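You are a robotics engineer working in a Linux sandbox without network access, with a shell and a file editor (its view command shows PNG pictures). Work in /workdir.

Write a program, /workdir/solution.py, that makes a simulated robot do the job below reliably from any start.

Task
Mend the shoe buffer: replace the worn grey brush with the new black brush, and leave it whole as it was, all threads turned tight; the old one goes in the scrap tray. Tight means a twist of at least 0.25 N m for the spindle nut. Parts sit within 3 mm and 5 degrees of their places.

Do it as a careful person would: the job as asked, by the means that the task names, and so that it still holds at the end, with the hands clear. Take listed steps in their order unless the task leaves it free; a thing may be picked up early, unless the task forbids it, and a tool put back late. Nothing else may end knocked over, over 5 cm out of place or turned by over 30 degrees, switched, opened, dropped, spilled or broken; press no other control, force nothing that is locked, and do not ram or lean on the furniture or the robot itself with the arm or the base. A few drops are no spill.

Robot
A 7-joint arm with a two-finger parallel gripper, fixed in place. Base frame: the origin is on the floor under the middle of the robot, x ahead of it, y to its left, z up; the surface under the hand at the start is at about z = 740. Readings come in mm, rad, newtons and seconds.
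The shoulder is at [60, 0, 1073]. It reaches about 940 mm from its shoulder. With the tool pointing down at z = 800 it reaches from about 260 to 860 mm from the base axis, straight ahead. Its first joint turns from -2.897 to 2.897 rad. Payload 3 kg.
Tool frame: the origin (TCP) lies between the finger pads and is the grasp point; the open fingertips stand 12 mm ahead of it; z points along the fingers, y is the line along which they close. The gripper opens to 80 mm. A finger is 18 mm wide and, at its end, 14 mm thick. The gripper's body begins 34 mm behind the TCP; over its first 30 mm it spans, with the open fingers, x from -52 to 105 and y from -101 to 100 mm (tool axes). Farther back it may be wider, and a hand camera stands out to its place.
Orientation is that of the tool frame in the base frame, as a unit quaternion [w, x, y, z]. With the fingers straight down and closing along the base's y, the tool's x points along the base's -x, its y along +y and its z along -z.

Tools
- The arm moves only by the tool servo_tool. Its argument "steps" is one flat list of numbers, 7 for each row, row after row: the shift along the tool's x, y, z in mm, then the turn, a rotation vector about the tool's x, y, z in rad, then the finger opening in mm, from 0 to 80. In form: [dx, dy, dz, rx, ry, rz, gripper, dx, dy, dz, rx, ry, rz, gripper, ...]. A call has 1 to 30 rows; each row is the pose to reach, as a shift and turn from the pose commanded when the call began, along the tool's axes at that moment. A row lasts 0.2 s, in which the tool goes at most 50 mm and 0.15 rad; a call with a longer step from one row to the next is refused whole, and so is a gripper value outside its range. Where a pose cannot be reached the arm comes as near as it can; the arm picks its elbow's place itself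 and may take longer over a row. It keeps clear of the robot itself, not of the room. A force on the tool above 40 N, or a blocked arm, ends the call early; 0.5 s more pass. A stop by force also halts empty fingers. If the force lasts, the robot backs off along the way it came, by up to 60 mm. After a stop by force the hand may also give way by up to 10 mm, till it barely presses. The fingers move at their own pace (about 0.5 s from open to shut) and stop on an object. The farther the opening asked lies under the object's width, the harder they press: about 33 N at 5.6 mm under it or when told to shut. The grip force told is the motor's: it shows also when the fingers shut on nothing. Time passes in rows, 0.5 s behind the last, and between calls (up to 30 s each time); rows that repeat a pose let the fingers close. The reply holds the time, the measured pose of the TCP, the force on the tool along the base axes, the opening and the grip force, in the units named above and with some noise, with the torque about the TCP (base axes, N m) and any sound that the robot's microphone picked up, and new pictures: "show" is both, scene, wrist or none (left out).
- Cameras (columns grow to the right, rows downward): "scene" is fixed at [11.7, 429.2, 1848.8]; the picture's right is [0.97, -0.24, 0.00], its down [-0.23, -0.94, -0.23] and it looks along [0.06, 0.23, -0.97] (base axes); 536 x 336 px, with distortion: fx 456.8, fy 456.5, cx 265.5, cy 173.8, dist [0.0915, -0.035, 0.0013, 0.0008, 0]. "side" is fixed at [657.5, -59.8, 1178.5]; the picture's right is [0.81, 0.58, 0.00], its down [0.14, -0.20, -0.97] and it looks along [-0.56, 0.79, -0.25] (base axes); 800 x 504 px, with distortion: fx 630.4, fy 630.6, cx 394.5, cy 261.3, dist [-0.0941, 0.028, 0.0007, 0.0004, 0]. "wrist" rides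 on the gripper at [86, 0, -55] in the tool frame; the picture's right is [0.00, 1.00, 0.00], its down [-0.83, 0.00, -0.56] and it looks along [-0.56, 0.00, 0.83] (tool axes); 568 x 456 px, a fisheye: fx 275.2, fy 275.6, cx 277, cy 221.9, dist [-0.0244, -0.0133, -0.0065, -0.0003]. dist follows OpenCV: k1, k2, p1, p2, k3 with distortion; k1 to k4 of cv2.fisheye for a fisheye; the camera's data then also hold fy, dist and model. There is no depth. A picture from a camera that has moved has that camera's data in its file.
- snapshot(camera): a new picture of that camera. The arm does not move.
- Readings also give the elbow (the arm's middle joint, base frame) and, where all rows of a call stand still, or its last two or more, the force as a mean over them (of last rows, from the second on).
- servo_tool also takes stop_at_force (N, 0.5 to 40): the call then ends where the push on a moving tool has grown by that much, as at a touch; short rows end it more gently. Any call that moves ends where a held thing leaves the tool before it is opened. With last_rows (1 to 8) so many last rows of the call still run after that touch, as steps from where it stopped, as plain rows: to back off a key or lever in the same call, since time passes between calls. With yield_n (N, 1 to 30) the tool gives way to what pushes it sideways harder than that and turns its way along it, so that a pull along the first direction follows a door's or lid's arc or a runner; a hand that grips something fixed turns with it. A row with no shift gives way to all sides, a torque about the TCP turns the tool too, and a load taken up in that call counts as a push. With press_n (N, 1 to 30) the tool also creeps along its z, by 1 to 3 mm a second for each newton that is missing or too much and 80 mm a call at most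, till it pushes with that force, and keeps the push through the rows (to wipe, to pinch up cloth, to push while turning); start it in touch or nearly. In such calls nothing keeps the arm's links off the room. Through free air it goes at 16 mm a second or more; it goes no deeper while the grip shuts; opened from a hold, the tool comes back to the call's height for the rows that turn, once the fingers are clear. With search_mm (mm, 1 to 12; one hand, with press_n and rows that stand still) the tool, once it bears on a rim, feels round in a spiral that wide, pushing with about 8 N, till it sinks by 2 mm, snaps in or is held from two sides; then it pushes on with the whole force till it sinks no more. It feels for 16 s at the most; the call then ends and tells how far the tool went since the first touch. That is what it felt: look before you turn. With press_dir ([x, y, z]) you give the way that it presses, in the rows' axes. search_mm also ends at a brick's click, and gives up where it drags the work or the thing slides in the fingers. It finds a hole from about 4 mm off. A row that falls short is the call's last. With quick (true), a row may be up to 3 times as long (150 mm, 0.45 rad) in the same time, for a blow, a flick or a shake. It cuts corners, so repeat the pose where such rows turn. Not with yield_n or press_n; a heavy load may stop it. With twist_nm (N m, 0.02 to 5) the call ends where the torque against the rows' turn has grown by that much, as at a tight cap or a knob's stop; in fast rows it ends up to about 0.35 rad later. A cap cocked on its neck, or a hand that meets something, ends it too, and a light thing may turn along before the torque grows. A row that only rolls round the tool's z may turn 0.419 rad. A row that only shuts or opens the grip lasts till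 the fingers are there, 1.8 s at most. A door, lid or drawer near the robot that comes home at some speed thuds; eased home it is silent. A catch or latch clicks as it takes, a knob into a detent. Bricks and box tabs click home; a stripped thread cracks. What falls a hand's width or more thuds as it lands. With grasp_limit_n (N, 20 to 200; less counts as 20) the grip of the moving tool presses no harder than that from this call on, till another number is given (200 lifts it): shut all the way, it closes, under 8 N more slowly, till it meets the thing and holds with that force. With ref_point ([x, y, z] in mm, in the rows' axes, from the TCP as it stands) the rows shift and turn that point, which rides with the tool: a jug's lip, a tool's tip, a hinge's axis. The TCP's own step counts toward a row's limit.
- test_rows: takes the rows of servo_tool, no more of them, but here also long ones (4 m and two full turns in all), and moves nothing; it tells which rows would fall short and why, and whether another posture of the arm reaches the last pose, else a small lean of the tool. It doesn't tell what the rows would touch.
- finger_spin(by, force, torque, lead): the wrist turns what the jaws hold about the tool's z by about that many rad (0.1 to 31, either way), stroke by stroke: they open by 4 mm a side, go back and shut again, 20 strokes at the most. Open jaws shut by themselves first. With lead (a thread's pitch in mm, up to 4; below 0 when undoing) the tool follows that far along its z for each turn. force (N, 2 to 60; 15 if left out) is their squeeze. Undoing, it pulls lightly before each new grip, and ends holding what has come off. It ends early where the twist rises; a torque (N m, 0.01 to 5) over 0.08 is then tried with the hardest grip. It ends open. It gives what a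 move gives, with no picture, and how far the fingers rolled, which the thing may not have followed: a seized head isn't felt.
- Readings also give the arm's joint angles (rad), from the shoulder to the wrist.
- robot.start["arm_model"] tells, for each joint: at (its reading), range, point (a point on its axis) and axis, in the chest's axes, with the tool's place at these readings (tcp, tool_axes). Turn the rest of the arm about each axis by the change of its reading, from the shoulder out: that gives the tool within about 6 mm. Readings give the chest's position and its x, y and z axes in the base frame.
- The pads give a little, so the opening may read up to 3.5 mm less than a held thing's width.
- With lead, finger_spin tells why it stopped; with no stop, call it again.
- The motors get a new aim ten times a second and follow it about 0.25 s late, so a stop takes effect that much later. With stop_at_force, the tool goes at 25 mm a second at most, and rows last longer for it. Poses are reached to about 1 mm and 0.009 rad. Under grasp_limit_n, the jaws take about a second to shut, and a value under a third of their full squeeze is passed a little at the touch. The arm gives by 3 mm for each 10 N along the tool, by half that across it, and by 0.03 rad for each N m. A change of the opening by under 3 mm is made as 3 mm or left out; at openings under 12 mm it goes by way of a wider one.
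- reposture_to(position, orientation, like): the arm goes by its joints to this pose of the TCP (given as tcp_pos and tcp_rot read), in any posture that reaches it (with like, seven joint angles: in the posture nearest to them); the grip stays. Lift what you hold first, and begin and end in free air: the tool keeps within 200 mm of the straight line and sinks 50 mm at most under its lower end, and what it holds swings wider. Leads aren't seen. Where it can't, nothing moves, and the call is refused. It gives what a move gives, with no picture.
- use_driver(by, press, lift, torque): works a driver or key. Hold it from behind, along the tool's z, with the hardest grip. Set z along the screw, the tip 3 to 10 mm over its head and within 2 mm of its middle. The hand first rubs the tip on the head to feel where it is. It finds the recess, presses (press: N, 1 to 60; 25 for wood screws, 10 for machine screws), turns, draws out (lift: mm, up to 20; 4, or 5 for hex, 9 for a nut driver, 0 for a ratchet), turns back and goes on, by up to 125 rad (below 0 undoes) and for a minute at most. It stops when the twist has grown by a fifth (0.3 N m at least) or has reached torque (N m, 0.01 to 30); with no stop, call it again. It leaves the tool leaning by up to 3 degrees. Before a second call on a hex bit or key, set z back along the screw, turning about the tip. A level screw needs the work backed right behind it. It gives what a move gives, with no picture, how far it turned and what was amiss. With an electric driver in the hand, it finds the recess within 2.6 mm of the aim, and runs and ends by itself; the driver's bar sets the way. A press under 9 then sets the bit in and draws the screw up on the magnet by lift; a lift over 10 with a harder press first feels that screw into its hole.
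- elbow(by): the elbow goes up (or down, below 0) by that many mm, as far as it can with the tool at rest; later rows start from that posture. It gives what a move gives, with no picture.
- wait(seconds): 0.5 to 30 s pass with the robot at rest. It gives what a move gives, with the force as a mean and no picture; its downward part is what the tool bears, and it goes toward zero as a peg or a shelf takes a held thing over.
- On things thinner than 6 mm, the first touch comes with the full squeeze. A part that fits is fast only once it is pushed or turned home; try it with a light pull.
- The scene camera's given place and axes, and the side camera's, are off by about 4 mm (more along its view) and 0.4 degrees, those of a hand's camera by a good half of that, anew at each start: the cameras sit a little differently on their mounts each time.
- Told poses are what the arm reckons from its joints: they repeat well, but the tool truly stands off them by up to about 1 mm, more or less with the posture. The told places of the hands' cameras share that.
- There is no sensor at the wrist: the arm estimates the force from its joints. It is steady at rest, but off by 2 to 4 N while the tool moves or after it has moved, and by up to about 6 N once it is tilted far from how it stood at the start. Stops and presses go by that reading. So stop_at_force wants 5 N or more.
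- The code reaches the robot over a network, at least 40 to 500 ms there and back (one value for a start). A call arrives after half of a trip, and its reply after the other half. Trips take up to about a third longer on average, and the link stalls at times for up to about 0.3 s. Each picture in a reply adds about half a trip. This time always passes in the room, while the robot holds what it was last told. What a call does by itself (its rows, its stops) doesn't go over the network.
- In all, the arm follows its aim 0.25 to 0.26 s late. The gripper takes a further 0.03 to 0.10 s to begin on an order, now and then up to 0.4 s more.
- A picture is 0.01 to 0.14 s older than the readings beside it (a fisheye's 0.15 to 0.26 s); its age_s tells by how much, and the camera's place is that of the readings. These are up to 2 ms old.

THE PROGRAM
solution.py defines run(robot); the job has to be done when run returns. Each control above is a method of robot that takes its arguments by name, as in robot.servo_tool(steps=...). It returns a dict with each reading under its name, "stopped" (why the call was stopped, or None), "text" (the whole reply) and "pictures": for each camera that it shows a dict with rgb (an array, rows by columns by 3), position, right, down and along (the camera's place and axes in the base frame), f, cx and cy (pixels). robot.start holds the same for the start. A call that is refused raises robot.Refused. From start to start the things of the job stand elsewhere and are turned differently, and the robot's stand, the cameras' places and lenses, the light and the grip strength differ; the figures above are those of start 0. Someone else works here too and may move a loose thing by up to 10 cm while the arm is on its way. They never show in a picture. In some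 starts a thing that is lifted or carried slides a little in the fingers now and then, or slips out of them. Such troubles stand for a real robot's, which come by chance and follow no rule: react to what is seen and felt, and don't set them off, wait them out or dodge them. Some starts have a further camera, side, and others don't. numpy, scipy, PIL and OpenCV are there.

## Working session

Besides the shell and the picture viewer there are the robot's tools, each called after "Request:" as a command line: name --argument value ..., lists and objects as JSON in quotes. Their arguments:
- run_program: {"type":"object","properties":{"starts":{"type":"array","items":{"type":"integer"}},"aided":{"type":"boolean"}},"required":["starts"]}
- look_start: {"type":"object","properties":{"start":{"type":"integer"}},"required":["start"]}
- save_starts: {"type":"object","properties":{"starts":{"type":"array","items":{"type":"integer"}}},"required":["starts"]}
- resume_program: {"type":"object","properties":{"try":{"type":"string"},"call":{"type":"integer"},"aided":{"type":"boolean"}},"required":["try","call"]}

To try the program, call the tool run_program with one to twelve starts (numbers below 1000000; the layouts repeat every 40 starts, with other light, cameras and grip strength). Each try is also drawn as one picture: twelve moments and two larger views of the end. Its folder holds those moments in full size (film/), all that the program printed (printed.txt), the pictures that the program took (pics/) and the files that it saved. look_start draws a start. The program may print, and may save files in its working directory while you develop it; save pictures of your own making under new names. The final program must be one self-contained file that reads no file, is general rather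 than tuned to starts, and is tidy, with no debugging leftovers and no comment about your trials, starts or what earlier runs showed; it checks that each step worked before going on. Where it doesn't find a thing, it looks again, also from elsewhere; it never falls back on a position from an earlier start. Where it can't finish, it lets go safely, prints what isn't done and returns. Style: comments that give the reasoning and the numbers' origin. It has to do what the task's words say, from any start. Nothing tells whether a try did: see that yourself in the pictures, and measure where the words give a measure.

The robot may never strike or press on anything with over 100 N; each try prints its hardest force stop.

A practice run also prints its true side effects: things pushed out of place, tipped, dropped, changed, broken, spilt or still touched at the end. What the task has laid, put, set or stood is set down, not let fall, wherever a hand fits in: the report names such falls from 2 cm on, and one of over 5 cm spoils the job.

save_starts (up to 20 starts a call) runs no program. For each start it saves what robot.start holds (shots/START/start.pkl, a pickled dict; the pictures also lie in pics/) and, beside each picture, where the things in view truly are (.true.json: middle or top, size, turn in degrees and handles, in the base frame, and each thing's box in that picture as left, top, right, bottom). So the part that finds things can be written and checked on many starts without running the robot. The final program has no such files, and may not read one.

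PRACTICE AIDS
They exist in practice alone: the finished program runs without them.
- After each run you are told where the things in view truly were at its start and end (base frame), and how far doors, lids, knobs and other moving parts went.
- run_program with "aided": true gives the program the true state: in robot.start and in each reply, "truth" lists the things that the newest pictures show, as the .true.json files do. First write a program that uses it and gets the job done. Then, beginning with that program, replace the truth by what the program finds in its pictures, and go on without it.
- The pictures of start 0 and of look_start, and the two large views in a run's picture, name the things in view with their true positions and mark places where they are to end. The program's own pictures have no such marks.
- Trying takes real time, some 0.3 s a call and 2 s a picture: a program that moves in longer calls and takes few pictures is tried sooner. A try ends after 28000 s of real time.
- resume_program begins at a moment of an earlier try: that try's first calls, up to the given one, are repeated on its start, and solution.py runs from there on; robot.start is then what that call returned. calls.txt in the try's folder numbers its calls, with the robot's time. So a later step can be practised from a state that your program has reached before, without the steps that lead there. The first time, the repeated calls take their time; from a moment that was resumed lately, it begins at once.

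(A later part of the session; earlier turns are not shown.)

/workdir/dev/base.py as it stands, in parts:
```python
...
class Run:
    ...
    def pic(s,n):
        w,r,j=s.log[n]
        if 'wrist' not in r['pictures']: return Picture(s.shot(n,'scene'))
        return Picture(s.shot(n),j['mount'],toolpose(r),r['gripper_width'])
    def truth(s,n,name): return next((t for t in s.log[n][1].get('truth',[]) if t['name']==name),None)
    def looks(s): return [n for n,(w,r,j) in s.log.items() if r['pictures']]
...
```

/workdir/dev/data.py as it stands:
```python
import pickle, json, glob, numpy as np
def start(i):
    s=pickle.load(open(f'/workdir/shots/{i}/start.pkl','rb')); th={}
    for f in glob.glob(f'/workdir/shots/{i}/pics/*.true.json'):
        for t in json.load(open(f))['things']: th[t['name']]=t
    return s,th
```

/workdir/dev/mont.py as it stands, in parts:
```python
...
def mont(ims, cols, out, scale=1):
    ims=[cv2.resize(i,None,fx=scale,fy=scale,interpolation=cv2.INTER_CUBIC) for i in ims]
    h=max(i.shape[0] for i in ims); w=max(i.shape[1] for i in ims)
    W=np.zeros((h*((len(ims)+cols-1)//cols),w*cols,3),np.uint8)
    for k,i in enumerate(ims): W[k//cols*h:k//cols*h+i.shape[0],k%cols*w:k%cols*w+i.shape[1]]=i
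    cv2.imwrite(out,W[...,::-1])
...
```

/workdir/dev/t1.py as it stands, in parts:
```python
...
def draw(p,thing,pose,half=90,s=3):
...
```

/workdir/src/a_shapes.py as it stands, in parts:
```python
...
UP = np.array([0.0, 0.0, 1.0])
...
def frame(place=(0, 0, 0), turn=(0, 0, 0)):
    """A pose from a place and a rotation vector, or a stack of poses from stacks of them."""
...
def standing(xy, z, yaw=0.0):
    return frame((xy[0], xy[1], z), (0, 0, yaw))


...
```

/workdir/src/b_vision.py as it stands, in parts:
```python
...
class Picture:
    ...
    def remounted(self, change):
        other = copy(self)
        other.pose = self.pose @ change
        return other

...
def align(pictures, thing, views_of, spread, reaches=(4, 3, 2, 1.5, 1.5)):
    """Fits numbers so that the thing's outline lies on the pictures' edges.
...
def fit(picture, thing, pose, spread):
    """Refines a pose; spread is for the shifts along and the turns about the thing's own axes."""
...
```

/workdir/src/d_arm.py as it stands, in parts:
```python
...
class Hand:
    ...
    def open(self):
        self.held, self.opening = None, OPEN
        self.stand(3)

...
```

```bash
cd /workdir; awk '/^ *1[3-9][0-9] /,0' runs/016_start6/trace.txt | cut -c1-250 | head -120
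```

```text
130 487.4 take.approach.travel [521.1 500.1 964. ] az 165 t 0.2 F [-1.4  0.6  0. ] w 69.5 |  
131 489.1 take.approach.relocate.look.look [520.3 500.7 963.7] az 165 t 0.3 F [-1.7  0.9  0. ] w 69.5 |  
       locate polishing disc [521.8 500.5 740. ] lean 0.0 share 0.89 err [ 1.8 -0.5 -0. ] yaw 0.2 true tilt 0
132 490.9 take.approach.close_in.settle.travel [522.3 500.3 963.6] az 165 t -0.2 F [-0.8  0.4 -0.1] w 69.5 |  
133 493.9 take.approach.close_in.travel [521.8 500.7 816.6] az 165 t -0.2 F [-1.8 -0.3  1. ] w 69.5 |  
134 494.9 take.approach.close_in.relocate.look.look [521.8 500.7 816.8] az 165 t -0.2 F [-1.8 -0.3  1. ] w 69.5 |  
       locate polishing disc [487.2 574.7 740. ] lean 0.0 share 0.94 err [ 1.2 -0.3  0. ] yaw 0.1 true tilt 0
       locate polishing disc [487.2 574.7 740. ] lean 0.0 share 0.94 err [ 1.2 -0.3  0. ] yaw -0.1 true tilt 0
  SETBACK the polishing disc has been moved
135 498.6 rise.travel [521.8 500.7 945.5] az 165 t -0.1 F [-1.1  0.4 -1.5] w 69.5 |  
       plan 48 feasible 23 best 0.08 0.3s
136 500.9 take.approach.travel [487.6 574.8 963.4] az 165 t 0.2 F [-1.2  0.3  0.4] w 69.5 |  
137 501.9 take.approach.relocate.look.look [487.7 574.7 963.5] az 165 t 0.3 F [-1.1  0.1  0.3] w 69.5 |  
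       locate polishing disc [488.  574.4 740. ] lean 0.0 share 0.90 err [ 2.  -0.6  0. ] yaw 1.4 true tilt 0
138 505.3 take.approach.close_in.travel [488. 574. 816.] az 165 t -0.1 F [-0.7  0.4  0.1] w 69.5 |  
139 506.2 take.approach.close_in.relocate.look.look [487.9 573.9 815.9] az 165 t -0.1 F [-0.7  0.4  0.1] w 69.5 |  
       locate polishing disc [487.4 574.9 740.2] lean 0.1 share 0.96 err [ 1.4 -0.1  0.2] yaw 0.4 true tilt 0
140 509.4 take.approach.close_in.feel [487.7 574.6 771.8] az 165 t -0.1 F [-1.3  0.8  0.9] w 69.5 |  
141 511.2 take.shut [487.6 574.7 772.1] az 165 t -0.1 F [-1.1  1.2  0.3] w 29.6 |  
142 515.4 take.rise.travel [487.6 573.6 963.7] az 165 t -0.1 F [-0.1  1.4  0.1] w 29.6 |  
143 516.3 measure_grip.look.look [487.6 573.6 963.4] az 165 t -0.1 F [-0.1  1.3  0.1] w 29.6 |  
       locate_held polishing disc None
       plan 192 feasible 88 best 0.05 0.6s
144 519.3 park.carry.travel [461.5 590.  964.7] az 166 t -0.0 F [-1.3  0.7 -0.6] w 29.6 |  
145 521.9 park.set_down.travel [461.5 590.  816.6] az 167 t -0.0 F [-0.6  0.3  0.2] w 29.6 |  
146 522.8 park.set_down.measure_grip.look.look [461.5 590.  816.6] az 167 t -0.0 F [-0.5  0.4  0.1] w 29.6 |  
       locate_held polishing disc [463.9 590.  782.9] lean 0.1 share 0.52 in tool [-2.4  0.6 33.7] err [ 3.9 -1.1 -2.1] yaw 1.3 true tilt 0
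147 526.5 park.set_down.feel [458.8 590.1 772.7] az 167 t -0.0 F [-0.5  0.8 -0.8] w 29.6 |  
148 528.1 park.set_down.open [458.8 590.1 772.8] az 167 t -0.0 F [-0.4  0.8 -0.3] w 69.5 |  
149 532.1 park.set_down.rise.travel [458.7 590.5 945.2] az 167 t -0.0 F [ 0.2  0.7 -1. ] w 69.5 |  
150 533.1 park.relocate.look.look [458.7 590.5 944.9] az 167 t -0.0 F [ 0.3  0.7 -1. ] w 69.5 |  
       locate polishing disc [459.1 590.6 740. ] lean 0.0 share 0.90 err [ 2.1 -0.4  0. ] yaw 0.4 true tilt 0
  SETBACK the polishing disc needs another grip
       plan 48 feasible 23 best 0.05 0.3s
151 535.5 take.approach.travel [459.6 591.2 963.5] az 165 t 0.1 F [-1.3  0.4 -0.3] w 69.5 |  
152 536.5 take.approach.relocate.look.look [459.6 591.2 963.5] az 165 t 0.1 F [-1.3  0.3 -0.3] w 69.5 |  
       locate polishing disc [459.5 590.4 740. ] lean 0.0 share 0.91 err [ 2.5 -0.6 -0. ] yaw 1.1 true tilt 0
153 539.8 take.approach.close_in.travel [459.5 590.7 816.7] az 165 t -0.0 F [ 0.1 -0.3  1.6] w 69.5 |  
154 540.8 take.approach.close_in.relocate.look.look [459.5 590.6 816.7] az 165 t -0.0 F [ 0.2 -0.4  1.6] w 69.5 |  
       locate polishing disc [458.9 590.6 740.2] lean 0.1 share 0.97 err [ 1.9 -0.4  0.2] yaw -0.4 true tilt 0
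155 544.3 take.approach.close_in.feel [459.2 590.5 771.5] az 165 t 0.0 F [-1.   0.5  0.3] w 69.5 |  
156 546.2 take.shut [459.1 590.5 771.5] az 165 t 0.0 F [-0.6  0.4  0.3] w 29.3 |  
157 550.4 take.rise.travel [458.6 589.9 963.7] az 165 t 0.0 F [-1.5  1.3  0.3] w 29.3 |  
158 551.4 measure_grip.look.look [458.6 589.9 963.6] az 165 t 0.0 F [-1.5  1.2  0.2] w 29.3 |  
       locate_held polishing disc None
       plan 192 feasible 90 best 0.05 0.4s
159 554.0 park.carry.travel [461.6 590.  962.9] az 165 t -0.0 F [-1.2  1.  -0.6] w 29.3 |  
160 556.6 park.set_down.travel [461.5 590.5 816.6] az 165 t -0.0 F [-1.4  0.5  0.2] w 29.3 |  
161 557.6 park.set_down.measure_grip.look.look [461.5 590.5 816.6] az 165 t -0.0 F [-1.4  0.5  0.1] w 29.3 |  
       locate_held polishing disc None
162 561.7 park.set_down.feel [460.9 590.3 771.5] az 165 t 0.4 F [-2.1  0.4  2.3] w 29.3 |  
163 563.2 park.set_down.open [461.  590.4 770.5] az 165 t 0.2 F [-1.5  1.3  0.8] w 70.3 |  
164 567.2 park.set_down.rise.travel [461.6 589.3 944.8] az 165 t 0.2 F [ 0.  -0.1  0.2] w 70.3 |  
165 568.2 park.relocate.look.look [461.6 589.3 944.6] az 165 t 0.2 F [0.  0.  0.1] w 70.3 |  
       locate polishing disc [460.9 590.6 739.9] lean 0.0 share 0.90 err [ 1.9 -0.4 -0.1] yaw 1.4 true tilt 0
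  SETBACK the polishing disc needs another grip
       plan 48 feasible 23 best 0.05 0.2s
166 570.5 take.approach.travel [460.4 590.  963.5] az 165 t 0.2 F [-1.6  0.6 -0.6] w 70.3 |  
167 571.5 take.approach.relocate.look.look [460.4 590.  963.5] az 165 t 0.2 F [-1.6  0.7 -0.6] w 70.3 |  
       locate polishing disc [461.3 590.6 740. ] lean 0.0 share 0.91 err [ 2.3 -0.4 -0. ] yaw 0.9 true tilt 0
168 574.8 take.approach.close_in.travel [462.4 591.9 816. ] az 165 t 0.2 F [ 0.1  0.3 -0.7] w 70.3 |  
169 575.8 take.approach.close_in.relocate.look.look [462.4 591.8 816.1] az 165 t 0.2 F [ 0.1  0.3 -0.7] w 70.3 |  
       locate polishing disc [460.5 591.1 740.2] lean 0.1 share 0.93 err [1.5 0.1 0.2] yaw 0.4 true tilt 0
170 579.0 take.approach.close_in.feel [460.7 590.8 771.9] az 165 t -0.3 F [-0.6 -0.8  0.4] w 70.3 |  
171 580.9 take.shut [460.6 590.7 772.1] az 165 t -0.3 F [-0.8 -0.9  0.7] w 29.3 |  
172 585.1 take.rise.travel [460.3 590.9 964.4] az 165 t -0.3 F [-0.5  0.2 -0.5] w 29.3 |  
173 586.1 measure_grip.look.look [460.3 590.9 964.1] az 165 t -0.3 F [-0.6  0.2 -0.5] w 29.3 |  
       locate_held polishing disc [463.6 590.5 930.1] lean 0.1 share 0.52 in tool [-3.1  0.4 34. ] err [ 4.6 -1.5 -1.9] yaw 0.7 true tilt 0
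       plan 192 feasible 91 best 0.05 0.6s
174 589.4 park.carry.travel [458.7 590.7 965.7] az 164 t -0.3 F [-1.2  0.2 -0.5] w 29.3 |  
175 591.9 park.set_down.travel [457.2 590.7 818.5] az 164 t -0.3 F [-1.   0.6  0.9] w 29.3 |  
176 592.9 park.set_down.measure_grip.look.look [457.2 590.7 818.8] az 164 t -0.3 F [-1.   0.5  0.9] w 29.3 |  
       locate_held polishing disc None
177 597.0 park.set_down.feel [457.4 590.5 773.2] az 164 t -0.3 F [-1.4  0.2 -0.1] w 29.3 |  
178 598.8 park.set_down.open [457.4 590.6 773.4] az 164 t -0.1 F [-0.8 -0.1  0.7] w 69.9 |  
179 602.8 park.set_down.rise.travel [457.2 589.3 945. ] az 164 t -0.1 F [-0.3  1.6  0. ] w 69.9 |  
180 603.8 park.relocate.look.look [457.1 589.3 944.9] az 164 t -0.1 F [-0.3  1.7  0. ] w 69.9 |  
       locate polishing disc [457.7 590.8 739.9] lean 0.0 share 0.91 err [ 1.7 -0.2 -0.1] yaw 0.3 true tilt 0
  SETBACK the polishing disc needs another grip
       plan 48 feasible 23 best 0.05 0.4s
181 606.3 take.approach.travel [457.9 591.2 963.5] az 165 t 0.1 F [-1.6 -0.6  0. ] w 69.9 |  
182 607.3 take.approach.relocate.look.look [457.9 591.2 963.4] az 165 t 0.1 F [-1.6 -0.6  0. ] w 69.9 |  
       locate polishing disc [458.  590.7 740. ] lean 0.0 share 0.87 err [ 2.  -0.3  0. ] yaw 1.6 true tilt 0
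183 610.8 take.approach.close_in.travel [458.3 590.  816.3] az 165 t 0.1 F [-0.2  0.6  0.4] w 69.9 |  
184 611.8 take.approach.close_in.relocate.look.look [458.3 590.  816.4] az 165 t 0.1 F [-0.1  0.6  0.3] w 69.9 |  
       locate polishing disc [457.2 591.2 740.3] lean 0.1 share 0.97 err [1.2 0.2 0.3] yaw 0.3 true tilt 0
185 615.0 take.approach.close_in.feel [457.8 591.  771.7] az 165 t -0.4 F [-1.5 -0.1  0.9] w 69.9 |  
186 616.8 take.shut [457.8 590.9 771.8] az 165 t -0.4 F [-1.6 -0.3  1.1] w 29.3 |  
187 621.0 take.rise.travel [458.3 590.9 964. ] az 165 t -0.4 F [-0.8  0.7 -1.9] w 29.3 |  
188 621.9 measure_grip.look.look [458.3 590.9 963.7] az 165 t -0.4 F [-0.8  0.7 -1.9] w 29.3 |  
       locate_held polishing disc [459.7 591.1 931.3] lean 0.1 share 0.52 in tool [-1.1  0.6 32.4] err [ 3.7  0.1 -0.7] yaw 0.9 true tilt 0
       plan 8 feasible 4 best 0.10 0.1s
189 626.6 mount.carry.travel [639.7 230.5 963.7] az 135 t -0.3 F [-0.6  0.3 -1.7] w 29.3 |  
190 627.6 mount.measure_grip.look.look [639.5 230.9 963.8] az 135 t -0.3 F [-0.9  0.6 -1.6] w 29.3 |  
       locate_held polishing disc [640.7 230.7 931.7] lean 0.2 share 0.56 in tool [-0.8  0.9 32.1] err [ 2.8 -1.2 -1.3] yaw -0.4 true tilt 0
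191 630.1 mount.slide_on.settle.travel [639.8 230.3 948. ] az 136 t -0.1 F [-0.9  0.4 -0.5] w 29.3 |  
192 634.0 mount.slide_on.feel [640.8 229.1 923.8] az 136 t -0.3 F [-1.2  0.8  0. ] w 33.8 | stopped in row 16: the force on the tool changed by as much  stopped in row 16: the force on the tool changed by as much as was asked; the commanded pose now 
193 641.9 mount.slide_on.press_down [640.7 228.3 887.6] az 136 t -0.3 F [0.5 1.1 2.6] w 35.0 | stopped in row 3: it sank and bears again, or is held from t stopped in row 3: it sank and bears again, or is held from two sides; the commanded pose is no
194 643.5 mount.open [640.7 228.3 887.5] az 136 t -0.3 F [-0.1  0.6  1.6] w 69.9 |  
195 645.5 mount.rise.travel [640.5 227.9 945.1] az 136 t -0.3 F [-0.9  0.6 -0.2] w 69.9 |  
196 646.4 mount.relocate.look.look [640.6 227.9 945.1] az 136 t -0.3 F [-0.8  0.7 -0.2] w 69.9 |  
       locate_on_spindle polishing disc [641.  229.3 856. ] lean 0.0 share 0.84 err [ 1.  -0.7 -0. ] yaw -0.0 true tilt 0
       plan 48 feasible 23 best 0.10 0.2s
197 649.7 take.approach.travel [490.1 380.2 946.2] az 165 t -0.2 F [-0.4  0.3  0.3] w 69.9 |  
198 650.7 take.approach.relocate.look.look [490.4 380.  946.2] az 165 t -0.2 F [-0.5  0.3  0.4] w 69.9 |  
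       locate clamp plate [491.6 379.6 740.1] lean 0.0 share 0.98 err [ 1.6 -0.4  0.1] yaw -0.2 true tilt 0
199 654.0 take.approach.close_in.travel [491.5 379.5 797.7] az 165 t -0.0 F [-0.1 -0.2  0.9] w 69.9 |  
200 655.0 take.approach.close_in.relocate.look.look [491.5 379.5 797.9] az 165 t -0.0 F [-0.2 -0.1  0.9] w 69.9 |  
       locate clamp plate [491.5 379.6 740.3] lean 0.1 share 0.96 err [ 1.4 -0.4  0.3] yaw 0.1 true tilt 0
201 658.1 take.approach.close_in.feel [491.7 379.6 754.1] az 165 t -0.0 F [-1.1  0.7  0.1] w 69.9 |  
202 659.9 take.shut [491.7 379.5 754. ] az 165 t -0.0 F [-1.1  0.7  0.1] w 44.8 |  
203 664.0 take.rise.travel [491.8 378.9 945.4] az 165 t -0.0 F [-1.2  0.2 -1.9] w 44.8 |  
204 665.0 measure_grip.look.look [491.7 378.9 945.2] az 165 t -0.0 F [-1.2  0.2 -1.9] w 44.8 |  
       locate_held clamp plate [491.1 379.6 932. ] lean 0.1 share 0.96 in tool [ 0.7  0.6 13.2] err [1.1 0.6 1. ] yaw -0.4 true tilt 0
       plan 8 feasible 4 best 0.05 0.1s
205 668.6 mount.carry.travel [641.8 229.1 945.2] az 136 t 0.4 F [-1.2  1.6 -1. ] w 44.8 |  
206 669.5 mount.measure_grip.look.look [641.8 229.3 945. ] az 136 t 0.4 F [-1.2  1.6 -1.1] w 44.8 |  
       locate_held clamp plate [641.9 230.8 932. ] lean 0.3 share 0.96 in tool [ 0.9  1.2 13. ] err [0.9 0.8 1. ] yaw 0.3 true tilt 0
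207 671.6 mount.slide_on.settle.travel [641.5 229.4 928.7] az 135 t -0.1 F [-2.4  0.4  0.1] w 44.8 |  
208 672.8 mount.slide_on.settle.travel [641.6 228.1 928.9] az 136 t 0.3 F [-0.7  0.7 -0.1] w 44.8 |  
```

```bash
cd /workdir; sed -n '14,18p;96,135p' runs/016_start5/trace.txt | cut -c1-330; python - <<'P'
exec(open('dev/base.py').read())
R=Run('016_start5')
for n in R.looks():
    if 72<=n<=90:
        print(n,[(t['name'],t.get('centre'),t.get('tilt'),t.get('yaw')) for t in R.log[n][1].get('truth',[])])
P
```

```text
       locate scrap tray [564.1 190.8 740. ] lean 0.0 share 0.58 err [-0.9  0.8  0. ] yaw -0.2 true tilt 0
       plan 48 feasible 23 best 0.02 0.4s
 11  30.8 take.approach.travel [640.1 379.7 945.9] az 30 t 0.2 F [-0.9  1.1 -2.3] w 70.0 |  
 12  31.7 take.approach.relocate.look.look [640.1 379.8 945.9] az 30 t 0.2 F [-0.8  1.  -2.3] w 70.0 |  
       locate_on_spindle spindle nut [640.6 379.4 896.9] lean 0.0 share 0.72 err [ 0.6 -0.6  0.9] yaw -0.2 true tilt 0
 67 328.1 take.approach.close_in.travel [638.3 380.5 901.3] az -30 t 45.1 F [-1.5 -0.6 -1. ] w 69.5 |  
 68 329.0 take.approach.close_in.relocate.look.look [638.  380.9 901. ] az -30 t 45.1 F [-1.6 -0.4 -1.3] w 69.5 |  
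       locate_on_spindle spindle spacer [639.8 379.  840.1] lean 0.0 share 0.76 err [-0.2 -1.   0.1] yaw -0.2 true tilt 0
 69 332.0 take.approach.close_in.feel [637.9 380.1 856.2] az -30 t 45.1 F [-1.5  0.4  0.1] w 69.5 |  
 70 333.6 take.shut [638.  380.6 856.4] az -30 t 45.0 F [0.6 3.  0.3] w 30.8 |  
 71 336.1 take.rise.travel [637.6 380.  947.9] az -30 t 45.0 F [-0.2 -0.9 -1.5] w 30.8 |  
 72 337.1 measure_grip.look.look [637.6 380.1 947.7] az -30 t 45.0 F [-0.1 -0.9 -1.4] w 30.8 |  
       locate_held spindle spacer [639.1 377.9 932.1] lean 0.1 share 0.96 in tool [-9.3  1.2 12.7] err [ 0.1 -1.   0.1] yaw 0.2 true tilt 0
       plan 192 feasible 39 best 0.10 0.6s
 73 341.3 park.carry.travel [790.3  81.8 948.3] az -60 t 45.1 F [ 0.3  0.9 -1.2] w 0.0 | stopped in row 11: the held thing left the tool; the command heard: thud stopped in row 11: the held thing left the tool; the commanded pose is now the measured one
  SETBACK the spindle spacer has left the fingers
 74 343.0 rise.open [790.2  81.9 948.4] az -60 t 45.1 F [ 0.3  1.  -1.3] w 70.0 |  
       plan 2 feasible 1 best 0.21 0.1s
 75 347.2 search.go.travel [639.7 379.8 974.9] az -147 t 0.0 F [-3.1 -0.9  0.1] w 70.0 |  
 76 348.1 search.look [639.9 379.5 974.8] az -147 t 0.0 F [-3.1 -0.9  0.2] w 70.0 |  
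       locate_on_spindle spindle spacer None
 77 349.4 search.lookouts.go_home.travel [639.7 379.5 989.7] az -147 t 0.0 F [-0.2 -1.5  0.3] w 70.0 |  
 78 351.7 search.lookouts.go_home.travel [ 461.7  262.2 1100.4] az -147 t -0.1 F [-0.4  0.8 -1.6] w 70.0 |  
 79 352.9 search.lookouts.go_home.reposture [ 462.1  262.3 1100.1] az -147 t 0.0 F [-0.9  0.2 -1.2] w 70.0 |  
 80 353.8 search.lookouts.look [ 461.6  262.7 1100.2] az -147 t 0.0 F [-1.5  0.3 -0.4] w 70.0 |  
       plan 2 feasible 1 best 0.09 0.1s
 81 357.2 search.look_at.go.travel [ 699.4   66.6 1059.8] az -174 t -0.0 F [-2.8  1.2  0.7] w 70.0 |  
 82 358.1 search.look_at.look [ 699.3   66.7 1059.9] az -174 t -0.1 F [-2.7  1.2  0.7] w 70.0 |  
       locate spindle spacer [798.1  76.6 740. ] lean 0.0 share 0.54 err [ 5.1 -4.4 -8. ] yaw -24.9 true tilt 90
       plan 48 feasible 19 best 0.19 0.3s
 83 362.0 take.approach.travel [642.9 378.  972.3] az 135 t 45.0 F [-0.6  0.1 -1.4] w 70.0 |  
 84 362.9 take.approach.relocate.look.look [643.  377.7 972.5] az 135 t 45.0 F [-0.6  0.2 -1.3] w 70.0 |  
       locate_on_spindle worn grey brush [639.7 379.1 802.1] lean 0.0 share 0.69 err [-0.3 -0.9  0.1] yaw -0.2 true tilt 0
 85 364.3 take.approach.close_in.settle.travel [642.1 377.8 972.2] az 135 t 45.1 F [-1.7  0.4 -2.6] w 70.0 |  
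 86 366.4 take.approach.close_in.travel [641.2 376.8 887.4] az 135 t 45.1 F [-2.2 -0.4 -2.9] w 70.0 |  
 87 367.3 take.approach.close_in.relocate.look.look [641.2 376.8 887.5] az 135 t 45.1 F [-2.3 -0.4 -2.8] w 70.0 |  
       locate_on_spindle worn grey brush [639.6 379.2 802.1] lean 0.0 share 0.71 err [-0.4 -0.8  0.1] yaw -0.2 true tilt 0
 88 370.6 take.approach.close_in.feel [641.6 377.1 842.2] az 135 t 45.1 F [-2.2  0.7 -1.6] w 70.0 |  
 89 372.3 take.shut [642.1 377.7 842.4] az 135 t 44.8 F [ 1.9  3.5 -1.3] w 35.2 |  
 90 375.4 take.rise.travel [641.2 377.2 972.5] az 135 t 44.9 F [-0.7 -1.4 -3.1] w 35.2 |  
 91 376.3 measure_grip.look.look [641.2 377.3 972.5] az 135 t 44.9 F [-0.7 -1.4 -3.2] w 35.2 |  
       locate_held worn grey brush [638.4 378.9 932.7] lean 0.1 share 0.97 in tool [-25.9  -0.8  30.4] err [-0.6 -1.2  0.7] yaw 0.5 true tilt 0
       plan 48 feasible 16 best 0.12 0.2s
 92 379.4 scrap.carry.travel [567.7 189.7 972.8] az 149 t 44.8 F [-2.6  0.2 -2. ] w 35.2 |  
 93 381.9 scrap.set_down.travel [567.4 191.8 828.2] az 149 t 44.8 F [-0.3 -1.5 -1.5] w 35.2 |  
72 [('black brush', [749.0, 262.0, 759.0], 0, -109.0), ('spindle spacer', [639.0, 379.0, 940.0], 0, -90.0), ('polishing disc', [399.0, 591.0, 755.0], 0, -62.0), ('clamp plate', [400.0, 470.0, 745.0], 0, -59.0), ('spindle nut', [490.0, 531.0, 749.0], 0, -48.0), ('worn grey brush', [640.0, 380.0, 821.0], 0, -90.0), ('scrap', None, None, -90.0), ('scrap tray', [565.0, 190.0, 752.0], 0, -90.0), ('shoe buffer leaflet', [941.0, 460.0, 873.0], 0, -86.0)]
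76 [('black brush', [749.0, 262.0, 759.0], 0, -109.0), ('spindle spacer', [793.0, 81.0, 756.0], 90, -154.0), ('polishing disc', [399.0, 591.0, 755.0], 0, -62.0), ('clamp plate', [400.0, 470.0, 745.0], 0, -59.0), ('spindle nut', [490.0, 531.0, 749.0], 0, -48.0), ('worn grey brush', [640.0, 380.0, 821.0], 0, -90.0), ('scrap', None, None, -90.0), ('scrap tray', [565.0, 190.0, 752.0], 0, -90.0), ('shoe buffer leaflet', [941.0, 460.0, 873.0], 0, -86.0)]
80 [('black brush', [749.0, 262.0, 759.0], 0, -109.0), ('spindle spacer', [793.0, 81.0, 756.0], 90, -154.0), ('polishing disc', [399.0, 591.0, 755.0], 0, -62.0), ('clamp plate', [400.0, 470.0, 745.0], 0, -59.0), ('spindle nut', [490.0, 531.0, 749.0], 0, -48.0), ('worn grey brush', [640.0, 380.0, 821.0], 0, -90.0), ('scrap', None, None, -90.0), ('scrap tray', [565.0, 190.0, 752.0], 0, -90.0)]
82 [('black brush', [749.0, 262.0, 759.0], 0, -109.0), ('spindle spacer', [793.0, 81.0, 756.0], 90, -154.0), ('polishing disc', [399.0, 591.0, 755.0], 0, -62.0), ('clamp plate', [400.0, 470.0, 745.0], 0, -59.0), ('spindle nut', [490.0, 531.0, 749.0], 0, -48.0), ('worn grey brush', [640.0, 380.0, 821.0], 0, -90.0), ('scrap', None, None, -90.0), ('scrap tray', [565.0, 190.0, 752.0], 0, -90.0)]
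84 [('black brush', [749.0, 262.0, 759.0], 0, -109.0), ('spindle spacer', [793.0, 81.0, 756.0], 90, -154.0), ('polishing disc', [399.0, 591.0, 755.0], 0, -62.0), ('clamp plate', [400.0, 470.0, 745.0], 0, -59.0), ('spindle nut', [490.0, 531.0, 749.0], 0, -48.0), ('worn grey brush', [640.0, 380.0, 821.0], 0, -90.0), ('scrap', None, None, -90.0), ('scrap tray', [565.0, 190.0, 752.0], 0, -90.0), ('shoe buffer leaflet', [941.0, 460.0, 873.0], 0, -86.0)]
87 [('black brush', [749.0, 262.0, 759.0], 0, -109.0), ('spindle spacer', [793.0, 81.0, 756.0], 90, -154.0), ('polishing disc', [399.0, 591.0, 755.0], 0, -62.0), ('clamp plate', [400.0, 470.0, 745.0], 0, -59.0), ('spindle nut', [490.0, 531.0, 749.0], 0, -48.0), ('worn grey brush', [640.0, 380.0, 821.0], 0, -90.0), ('scrap', None, None, -90.0), ('scrap tray', [565.0, 190.0, 752.0], 0, -90.0), ('shoe buffer leaflet', [941.0, 460.0, 873.0], 0, -86.0)]
```

```bash
cd /workdir; grep -n -B6 -A3 "left the fingers" runs/01[3-6]*/trace.txt | cut -c1-260 | head -70; sed -n '521,530p' runs/016_start1/trace.txt | cut -c1-250
```

```text
runs/014_start4/trace.txt-169-115 435.8 take.approach.close_in.travel [410.  612.4 821.8] az -30 t 0.3 F [-0.9 -1.4 -0.1] w 70.2 |  
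runs/014_start4/trace.txt-170-116 436.7 take.approach.close_in.relocate.look.look [410.  612.4 821.9] az -30 t 0.1 F [-0.9 -1.5 -0.2] w 70.2 |  
runs/014_start4/trace.txt-171-       locate worn grey brush [408.7 612.2 739.8] lean 0.0 share 0.91 err [ 0.7  1.2 -0.2] yaw -0.3 true tilt 0
runs/014_start4/trace.txt-172-117 439.9 take.approach.close_in.feel [408.8 612.2 777.6] az -30 t 0.1 F [-0.8 -0.8  0.3] w 70.2 |  
runs/014_start4/trace.txt-173-118 441.9 take.shut [408.8 612.  777.3] az -30 t 0.1 F [-0.5 -0.7  0.5] w 35.3 |  
runs/014_start4/trace.txt-174-119 444.2 take.rise.travel [408.6 611.7 863.2] az -30 t 0.1 F [-0.7  0.1  0. ] w 0.0 | stopped in row 8: the held thing left the tool; the commande stopped in row 8: the held thing left the tool; the commanded pose is now the meas
runs/014_start4/trace.txt:175:  SETBACK the worn grey brush has left the fingers
runs/014_start4/trace.txt-176-120 446.0 rise.open [408.5 611.9 863.2] az -30 t 0.1 F [-0.8  0.2  0.3] w 69.8 |  
runs/014_start4/trace.txt-177-121 448.4 rise.travel [408.5 611.4 945. ] az -30 t 0.1 F [-1.2 -0.5  0.7] w 69.8 |  
runs/014_start4/trace.txt-178-       plan 2 feasible 1 best 0.17 0.1s
--
runs/016_start1/trace.txt-535-359 947.0 take.approach.close_in.relocate.look.look [461.1 379.5 798.7] az 180 t -0.2 F [ 0.   0.1 -0.8] w 69.9 |  
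runs/016_start1/trace.txt-536-       locate clamp plate [460.4 379.8 740.2] lean 0.0 share 0.95 err [0.4 0.8 0.2] yaw -0.1 true tilt 0
runs/016_start1/trace.txt-537-360 949.9 take.approach.close_in.feel [458.8 380.4 753.7] az -180 t 0.3 F [ 0.5 -0.6  0.1] w 69.9 |  
runs/016_start1/trace.txt-538-361 950.9 take.approach.close_in.settle.travel [461.1 379.6 753.7] az 180 t 0.0 F [0.6 0.1 0.4] w 69.9 |  
runs/016_start1/trace.txt-539-362 952.5 take.shut [461.2 379.7 753.7] az 180 t 0.0 F [0.4 0.2 0.5] w 44.6 |  
runs/016_start1/trace.txt-540-363 954.6 take.rise.travel [460.4 379.7 856.5] az -180 t -0.1 F [-0.6 -0.3 -0.8] w 0.0 | stopped in row 9: the held thing left the tool; the commande stopped in row 9: the held thing left the tool; the commanded pose is now the me
runs/016_start1/trace.txt:541:  SETBACK the clamp plate has left the fingers
runs/016_start1/trace.txt-542-364 956.2 rise.open [460.9 379.4 856.3] az -180 t -0.1 F [ 0.  -0.5  0.1] w 69.9 |  
runs/016_start1/trace.txt-543-365 958.6 rise.travel [460.2 379.4 945. ] az -180 t -0.1 F [0.8 0.1 0. ] w 69.9 |  
runs/016_start1/trace.txt-544-       plan 2 feasible 1 best 0.09 0.1s
--
runs/016_start5/trace.txt-100- 70 333.6 take.shut [638.  380.6 856.4] az -30 t 45.0 F [0.6 3.  0.3] w 30.8 |  
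runs/016_start5/trace.txt-101- 71 336.1 take.rise.travel [637.6 380.  947.9] az -30 t 45.0 F [-0.2 -0.9 -1.5] w 30.8 |  
runs/016_start5/trace.txt-102- 72 337.1 measure_grip.look.look [637.6 380.1 947.7] az -30 t 45.0 F [-0.1 -0.9 -1.4] w 30.8 |  
runs/016_start5/trace.txt-103-       locate_held spindle spacer [639.1 377.9 932.1] lean 0.1 share 0.96 in tool [-9.3  1.2 12.7] err [ 0.1 -1.   0.1] yaw 0.2 true tilt 0
runs/016_start5/trace.txt-104-       plan 192 feasible 39 best 0.10 0.6s
runs/016_start5/trace.txt-105- 73 341.3 park.carry.travel [790.3  81.8 948.3] az -60 t 45.1 F [ 0.3  0.9 -1.2] w 0.0 | stopped in row 11: the held thing left the tool; the command heard: thud stopped in row 11: the held thing left the tool; the commanded pose 
runs/016_start5/trace.txt:106:  SETBACK the spindle spacer has left the fingers
runs/016_start5/trace.txt-107- 74 343.0 rise.open [790.2  81.9 948.4] az -60 t 45.1 F [ 0.3  1.  -1.3] w 70.0 |  
runs/016_start5/trace.txt-108-       plan 2 feasible 1 best 0.21 0.1s
runs/016_start5/trace.txt-109- 75 347.2 search.go.travel [639.7 379.8 974.9] az -147 t 0.0 F [-3.1 -0.9  0.1] w 70.0 |  
       locate_held polishing disc [639.6 230.2 930.2] lean 0.2 share 0.56 in tool [-1.6  1.5 32.3] err [ 2.6  0.2 -0.8] yaw 0.8 true tilt 0
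349 922.9 mount.slide_on.settle.travel [638. 229. 949.] az 170 t -0.2 F [ 0.2 -0.2 -0.5] w 29.6 |  
350 926.7 mount.slide_on.feel [639.9 229.2 919.6] az 170 t -0.2 F [ 3.7 -1.   0.9] w 34.5 |  
351 928.7 mount.slide_on.feel [639.7 229.3 897.9] az 170 t -0.6 F [ 4.9  0.4 -1.5] w 34.8 | stopped in row 7: the force on the tool changed by as much a stopped in row 7: the force on the tool changed by as much as was asked; the commanded pose now l
352 935.4 mount.slide_on.press_down [640.6 229.6 887.6] az 171 t 0.0 F [ 0.5 -0.3  1. ] w 35.0 | stopped in row 3: it sank and bears again, or is held from t stopped in row 3: it sank and bears again, or is held from two sides; the commanded pose is 
353 936.8 mount.open [640.6 229.6 887.6] az 171 t 0.0 F [ 0.7 -0.4  0.6] w 69.9 |  
354 938.5 mount.rise.travel [640.4 230.1 944.5] az 171 t 0.0 F [ 0.1 -0.3  0.1] w 69.9 |  
355 939.3 mount.relocate.look.look [640.4 230.3 944.4] az 171 t 0.0 F [ 0.1 -0.3  0.2] w 69.9 |  
       locate_on_spindle polishing disc [640.7 230.5 856.2] lean 0.0 share 0.80 err [0.6 0.5 0.2] yaw 0.8 true tilt 0
       plan 48 feasible 22 best 0.15 0.3s
```

```bash
cd /workdir; cat > dev/squash.py <<'P'
exec(open('dev/base.py').read())
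ims=[]
for name,ns in (('016_start1',(143,146,158,190)),('016_start6',(143,173,190)),('016_start4',None),('016_start7',None)):
    R=Run(name)
    if ns is None: ns=[n for n in R.looks() if R.log[n][2]['held']=='polishing disc' and R.log[n][1]['gripper_width']<33][:3]
    for n in ns:
        p=R.pic(n); j=R.log[n][2]; w=R.log[n][1]['gripper_width']; tool=p.tool
        exp=tool@np.array([[1,0,0,0],[0,1,0,0],[0,0,1,31.5],[0,0,0,1.]])@frame(turn=(np.pi,0,0)); 
        t=R.truth(n,'polishing disc'); exp=standing(exp[:2,3],exp[2,3],np.radians(t['yaw']))
        c=exp@frame((0,0,15))
        def S(s):
            C=np.eye(4); C[:3,:3]=tool[:3,:3]; C[:3,3]=c[:3,3]
            return C@np.diag([*s,1])@inv(C)
        s0=np.array([1,w/35.3,1])
        def views_of(x): return [inv(p.pose)@frame(x[:3])@S(s0+x[4:7])@exp@frame(turn=x[3]*UP)]
        x,share=align([p],disc,views_of,(2,2,2,.1,.03,.03,.03))
        print(name,n,w,'shift',x[:3],'yaw',np.degrees(x[3]).round(1),'scale',(s0+x[4:7]).round(3),(w/35.3),'share %.2f'%share, 'true',np.array(t['centre'])-c[:3,3], t.get('size'))
        ims.append(draw(p,disc,p.pose@views_of(x)[0],150,1))
mont(ims,5,'view/m.png')
P
python - <<'P'
import numpy as np
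exec(open('/workdir/dev/squash.py').read().replace("ims=[]","ims=[];np.set_printoptions(precision=3)"))
P
```

```text
016_start1 143 29.5 shift [0.101 1.022 0.765] yaw -0.2 scale [1.011 0.854 0.983] 0.8356940509915015 share 0.96 true [-1.374  0.5    0.9  ] [88.0, 88.0, 30.0]
016_start1 146 29.5 shift [0.389 1.124 1.001] yaw -0.4 scale [1.008 0.853 0.986] 0.8356940509915015 share 0.95 true [-0.411  1.162  0.399] [88.0, 88.0, 30.0]
016_start1 158 29.6 shift [-0.114  0.842 -1.167] yaw 0.3 scale [1.002 0.845 0.974] 0.8385269121813033 share 0.88 true [-0.926  0.863 -2.5  ] [88.0, 88.0, 30.0]
016_start1 190 29.6 shift [0.695 0.141 0.781] yaw -0.4 scale [1.009 0.859 0.975] 0.8385269121813033 share 0.91 true [0.278 0.043 0.5  ] [88.0, 88.0, 30.0]
016_start6 143 29.6 shift [ 0.15   0.451 -0.398] yaw -0.1 scale [1.01  0.845 0.977] 0.8385269121813033 share 0.92 true [-1.646  0.533 -0.9  ] [88.0, 88.0, 30.0]
016_start6 173 29.3 shift [ 0.126  0.418 -0.208] yaw -0.1 scale [1.011 0.839 0.978] 0.8300283286118981 share 0.93 true [-1.496  1.062 -0.601] [88.0, 88.0, 30.0]
016_start6 190 29.3 shift [0.5   1.037 0.453] yaw 0.4 scale [1.016 0.847 0.984] 0.8300283286118981 share 0.83 true [-1.544  1.323  0.699] [88.0, 88.0, 30.0]
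016_start4 142 29.9 shift [0.747 0.773 0.442] yaw -0.1 scale [1.006 0.862 0.987] 0.8470254957507083 share 0.79 true [ 0.592  0.094 -0.   ] [88.0, 88.0, 30.0]
016_start4 145 29.9 shift [0.541 0.72  0.157] yaw -2.3 scale [0.986 0.861 1.002] 0.8470254957507083 share 0.55 true [-0.648  0.014 -0.585] [88.0, 88.0, 30.0]
016_start4 157 29.9 shift [0.907 0.433 0.082] yaw -0.0 scale [1.008 0.863 0.985] 0.8470254957507083 share 0.81 true [ 0.518 -0.634 -0.1  ] [88.0, 88.0, 30.0]
016_start7 139 29.1 shift [-0.133 -0.787  0.674] yaw -0.2 scale [1.016 0.847 0.983] 0.8243626062322947 share 0.80 true [-0.365 -0.168  0.199] [88.0, 88.0, 30.0]
016_start7 142 29.1 shift [-0.476 -0.687  0.653] yaw -1.9 scale [0.983 0.846 1.011] 0.8243626062322947 share 0.56 true [-1.74   1.007  0.069] [88.0, 88.0, 30.0]
016_start7 159 29.3 shift [-0.756 -0.056  0.632] yaw -1.1 scale [1.005 0.836 0.99 ] 0.8300283286118981 share 0.73 true [-0.972  0.825  0.699] [88.0, 88.0, 30.0]
```

View /workdir/view/m.png

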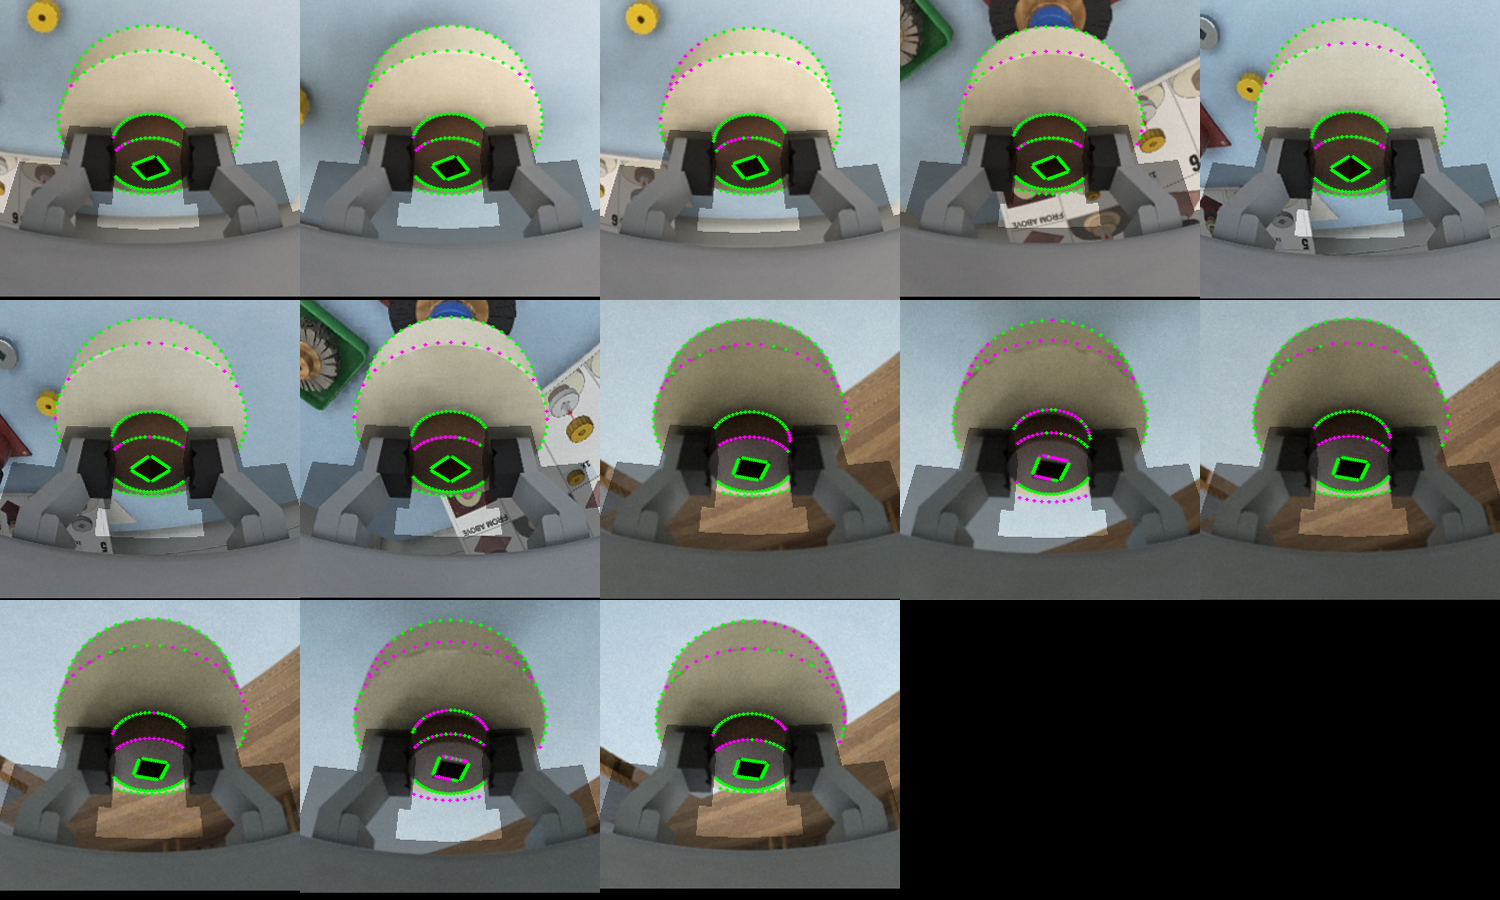

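```bash
cd /workdir; cat > dev/tray.py <<'P'
exec(open('dev/base.py').read())
ims=[]
for name in ('016_start0','016_start1','016_start2','016_start4','016_start5','016_start7'):
    R=Run(name)
    ns=[n for n in R.looks() if R.log[n][0].startswith('scrap.look')][:1]
    for n in [2]+ns:
        p=R.pic(n); 
        if n==2: p=p.remounted(R.log[ns[0]][2]['mount'])
        t=R.truth(n,'scrap tray')
        if t is None: continue
        pose=standing(t['centre'],740,np.radians(t['yaw']))
        pose,share=fit(p,tray,pose,(2,2,.5,.003,.003,.1))
        print(name,n,share,t.get('size'))
        ims.append(draw(p,tray,pose,100,2))
mont(ims,4,'view/m.png')
P
python dev/tray.py
```

```text
016_start0 2 0.7708333333333334 [135.0, 130.0, 24.0]
016_start0 94 0.5729166666666666 [135.0, 130.0, 24.0]
016_start1 2 0.6041666666666666 [135.0, 130.0, 24.0]
016_start1 97 0.71875 [135.0, 130.0, 24.0]
016_start2 2 0.59375 [135.0, 130.0, 24.0]
016_start2 94 0.6979166666666666 [135.0, 130.0, 24.0]
016_start4 2 0.5833333333333334 [135.0, 130.0, 24.0]
016_start4 94 0.6666666666666666 [135.0, 130.0, 24.0]
016_start5 2 0.625 [135.0, 130.0, 24.0]
016_start5 98 0.6458333333333334 [135.0, 130.0, 24.0]
016_start7 2 0.625 [135.0, 130.0, 24.0]
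016_start7 95 0.6666666666666666 [135.0, 130.0, 24.0]
```

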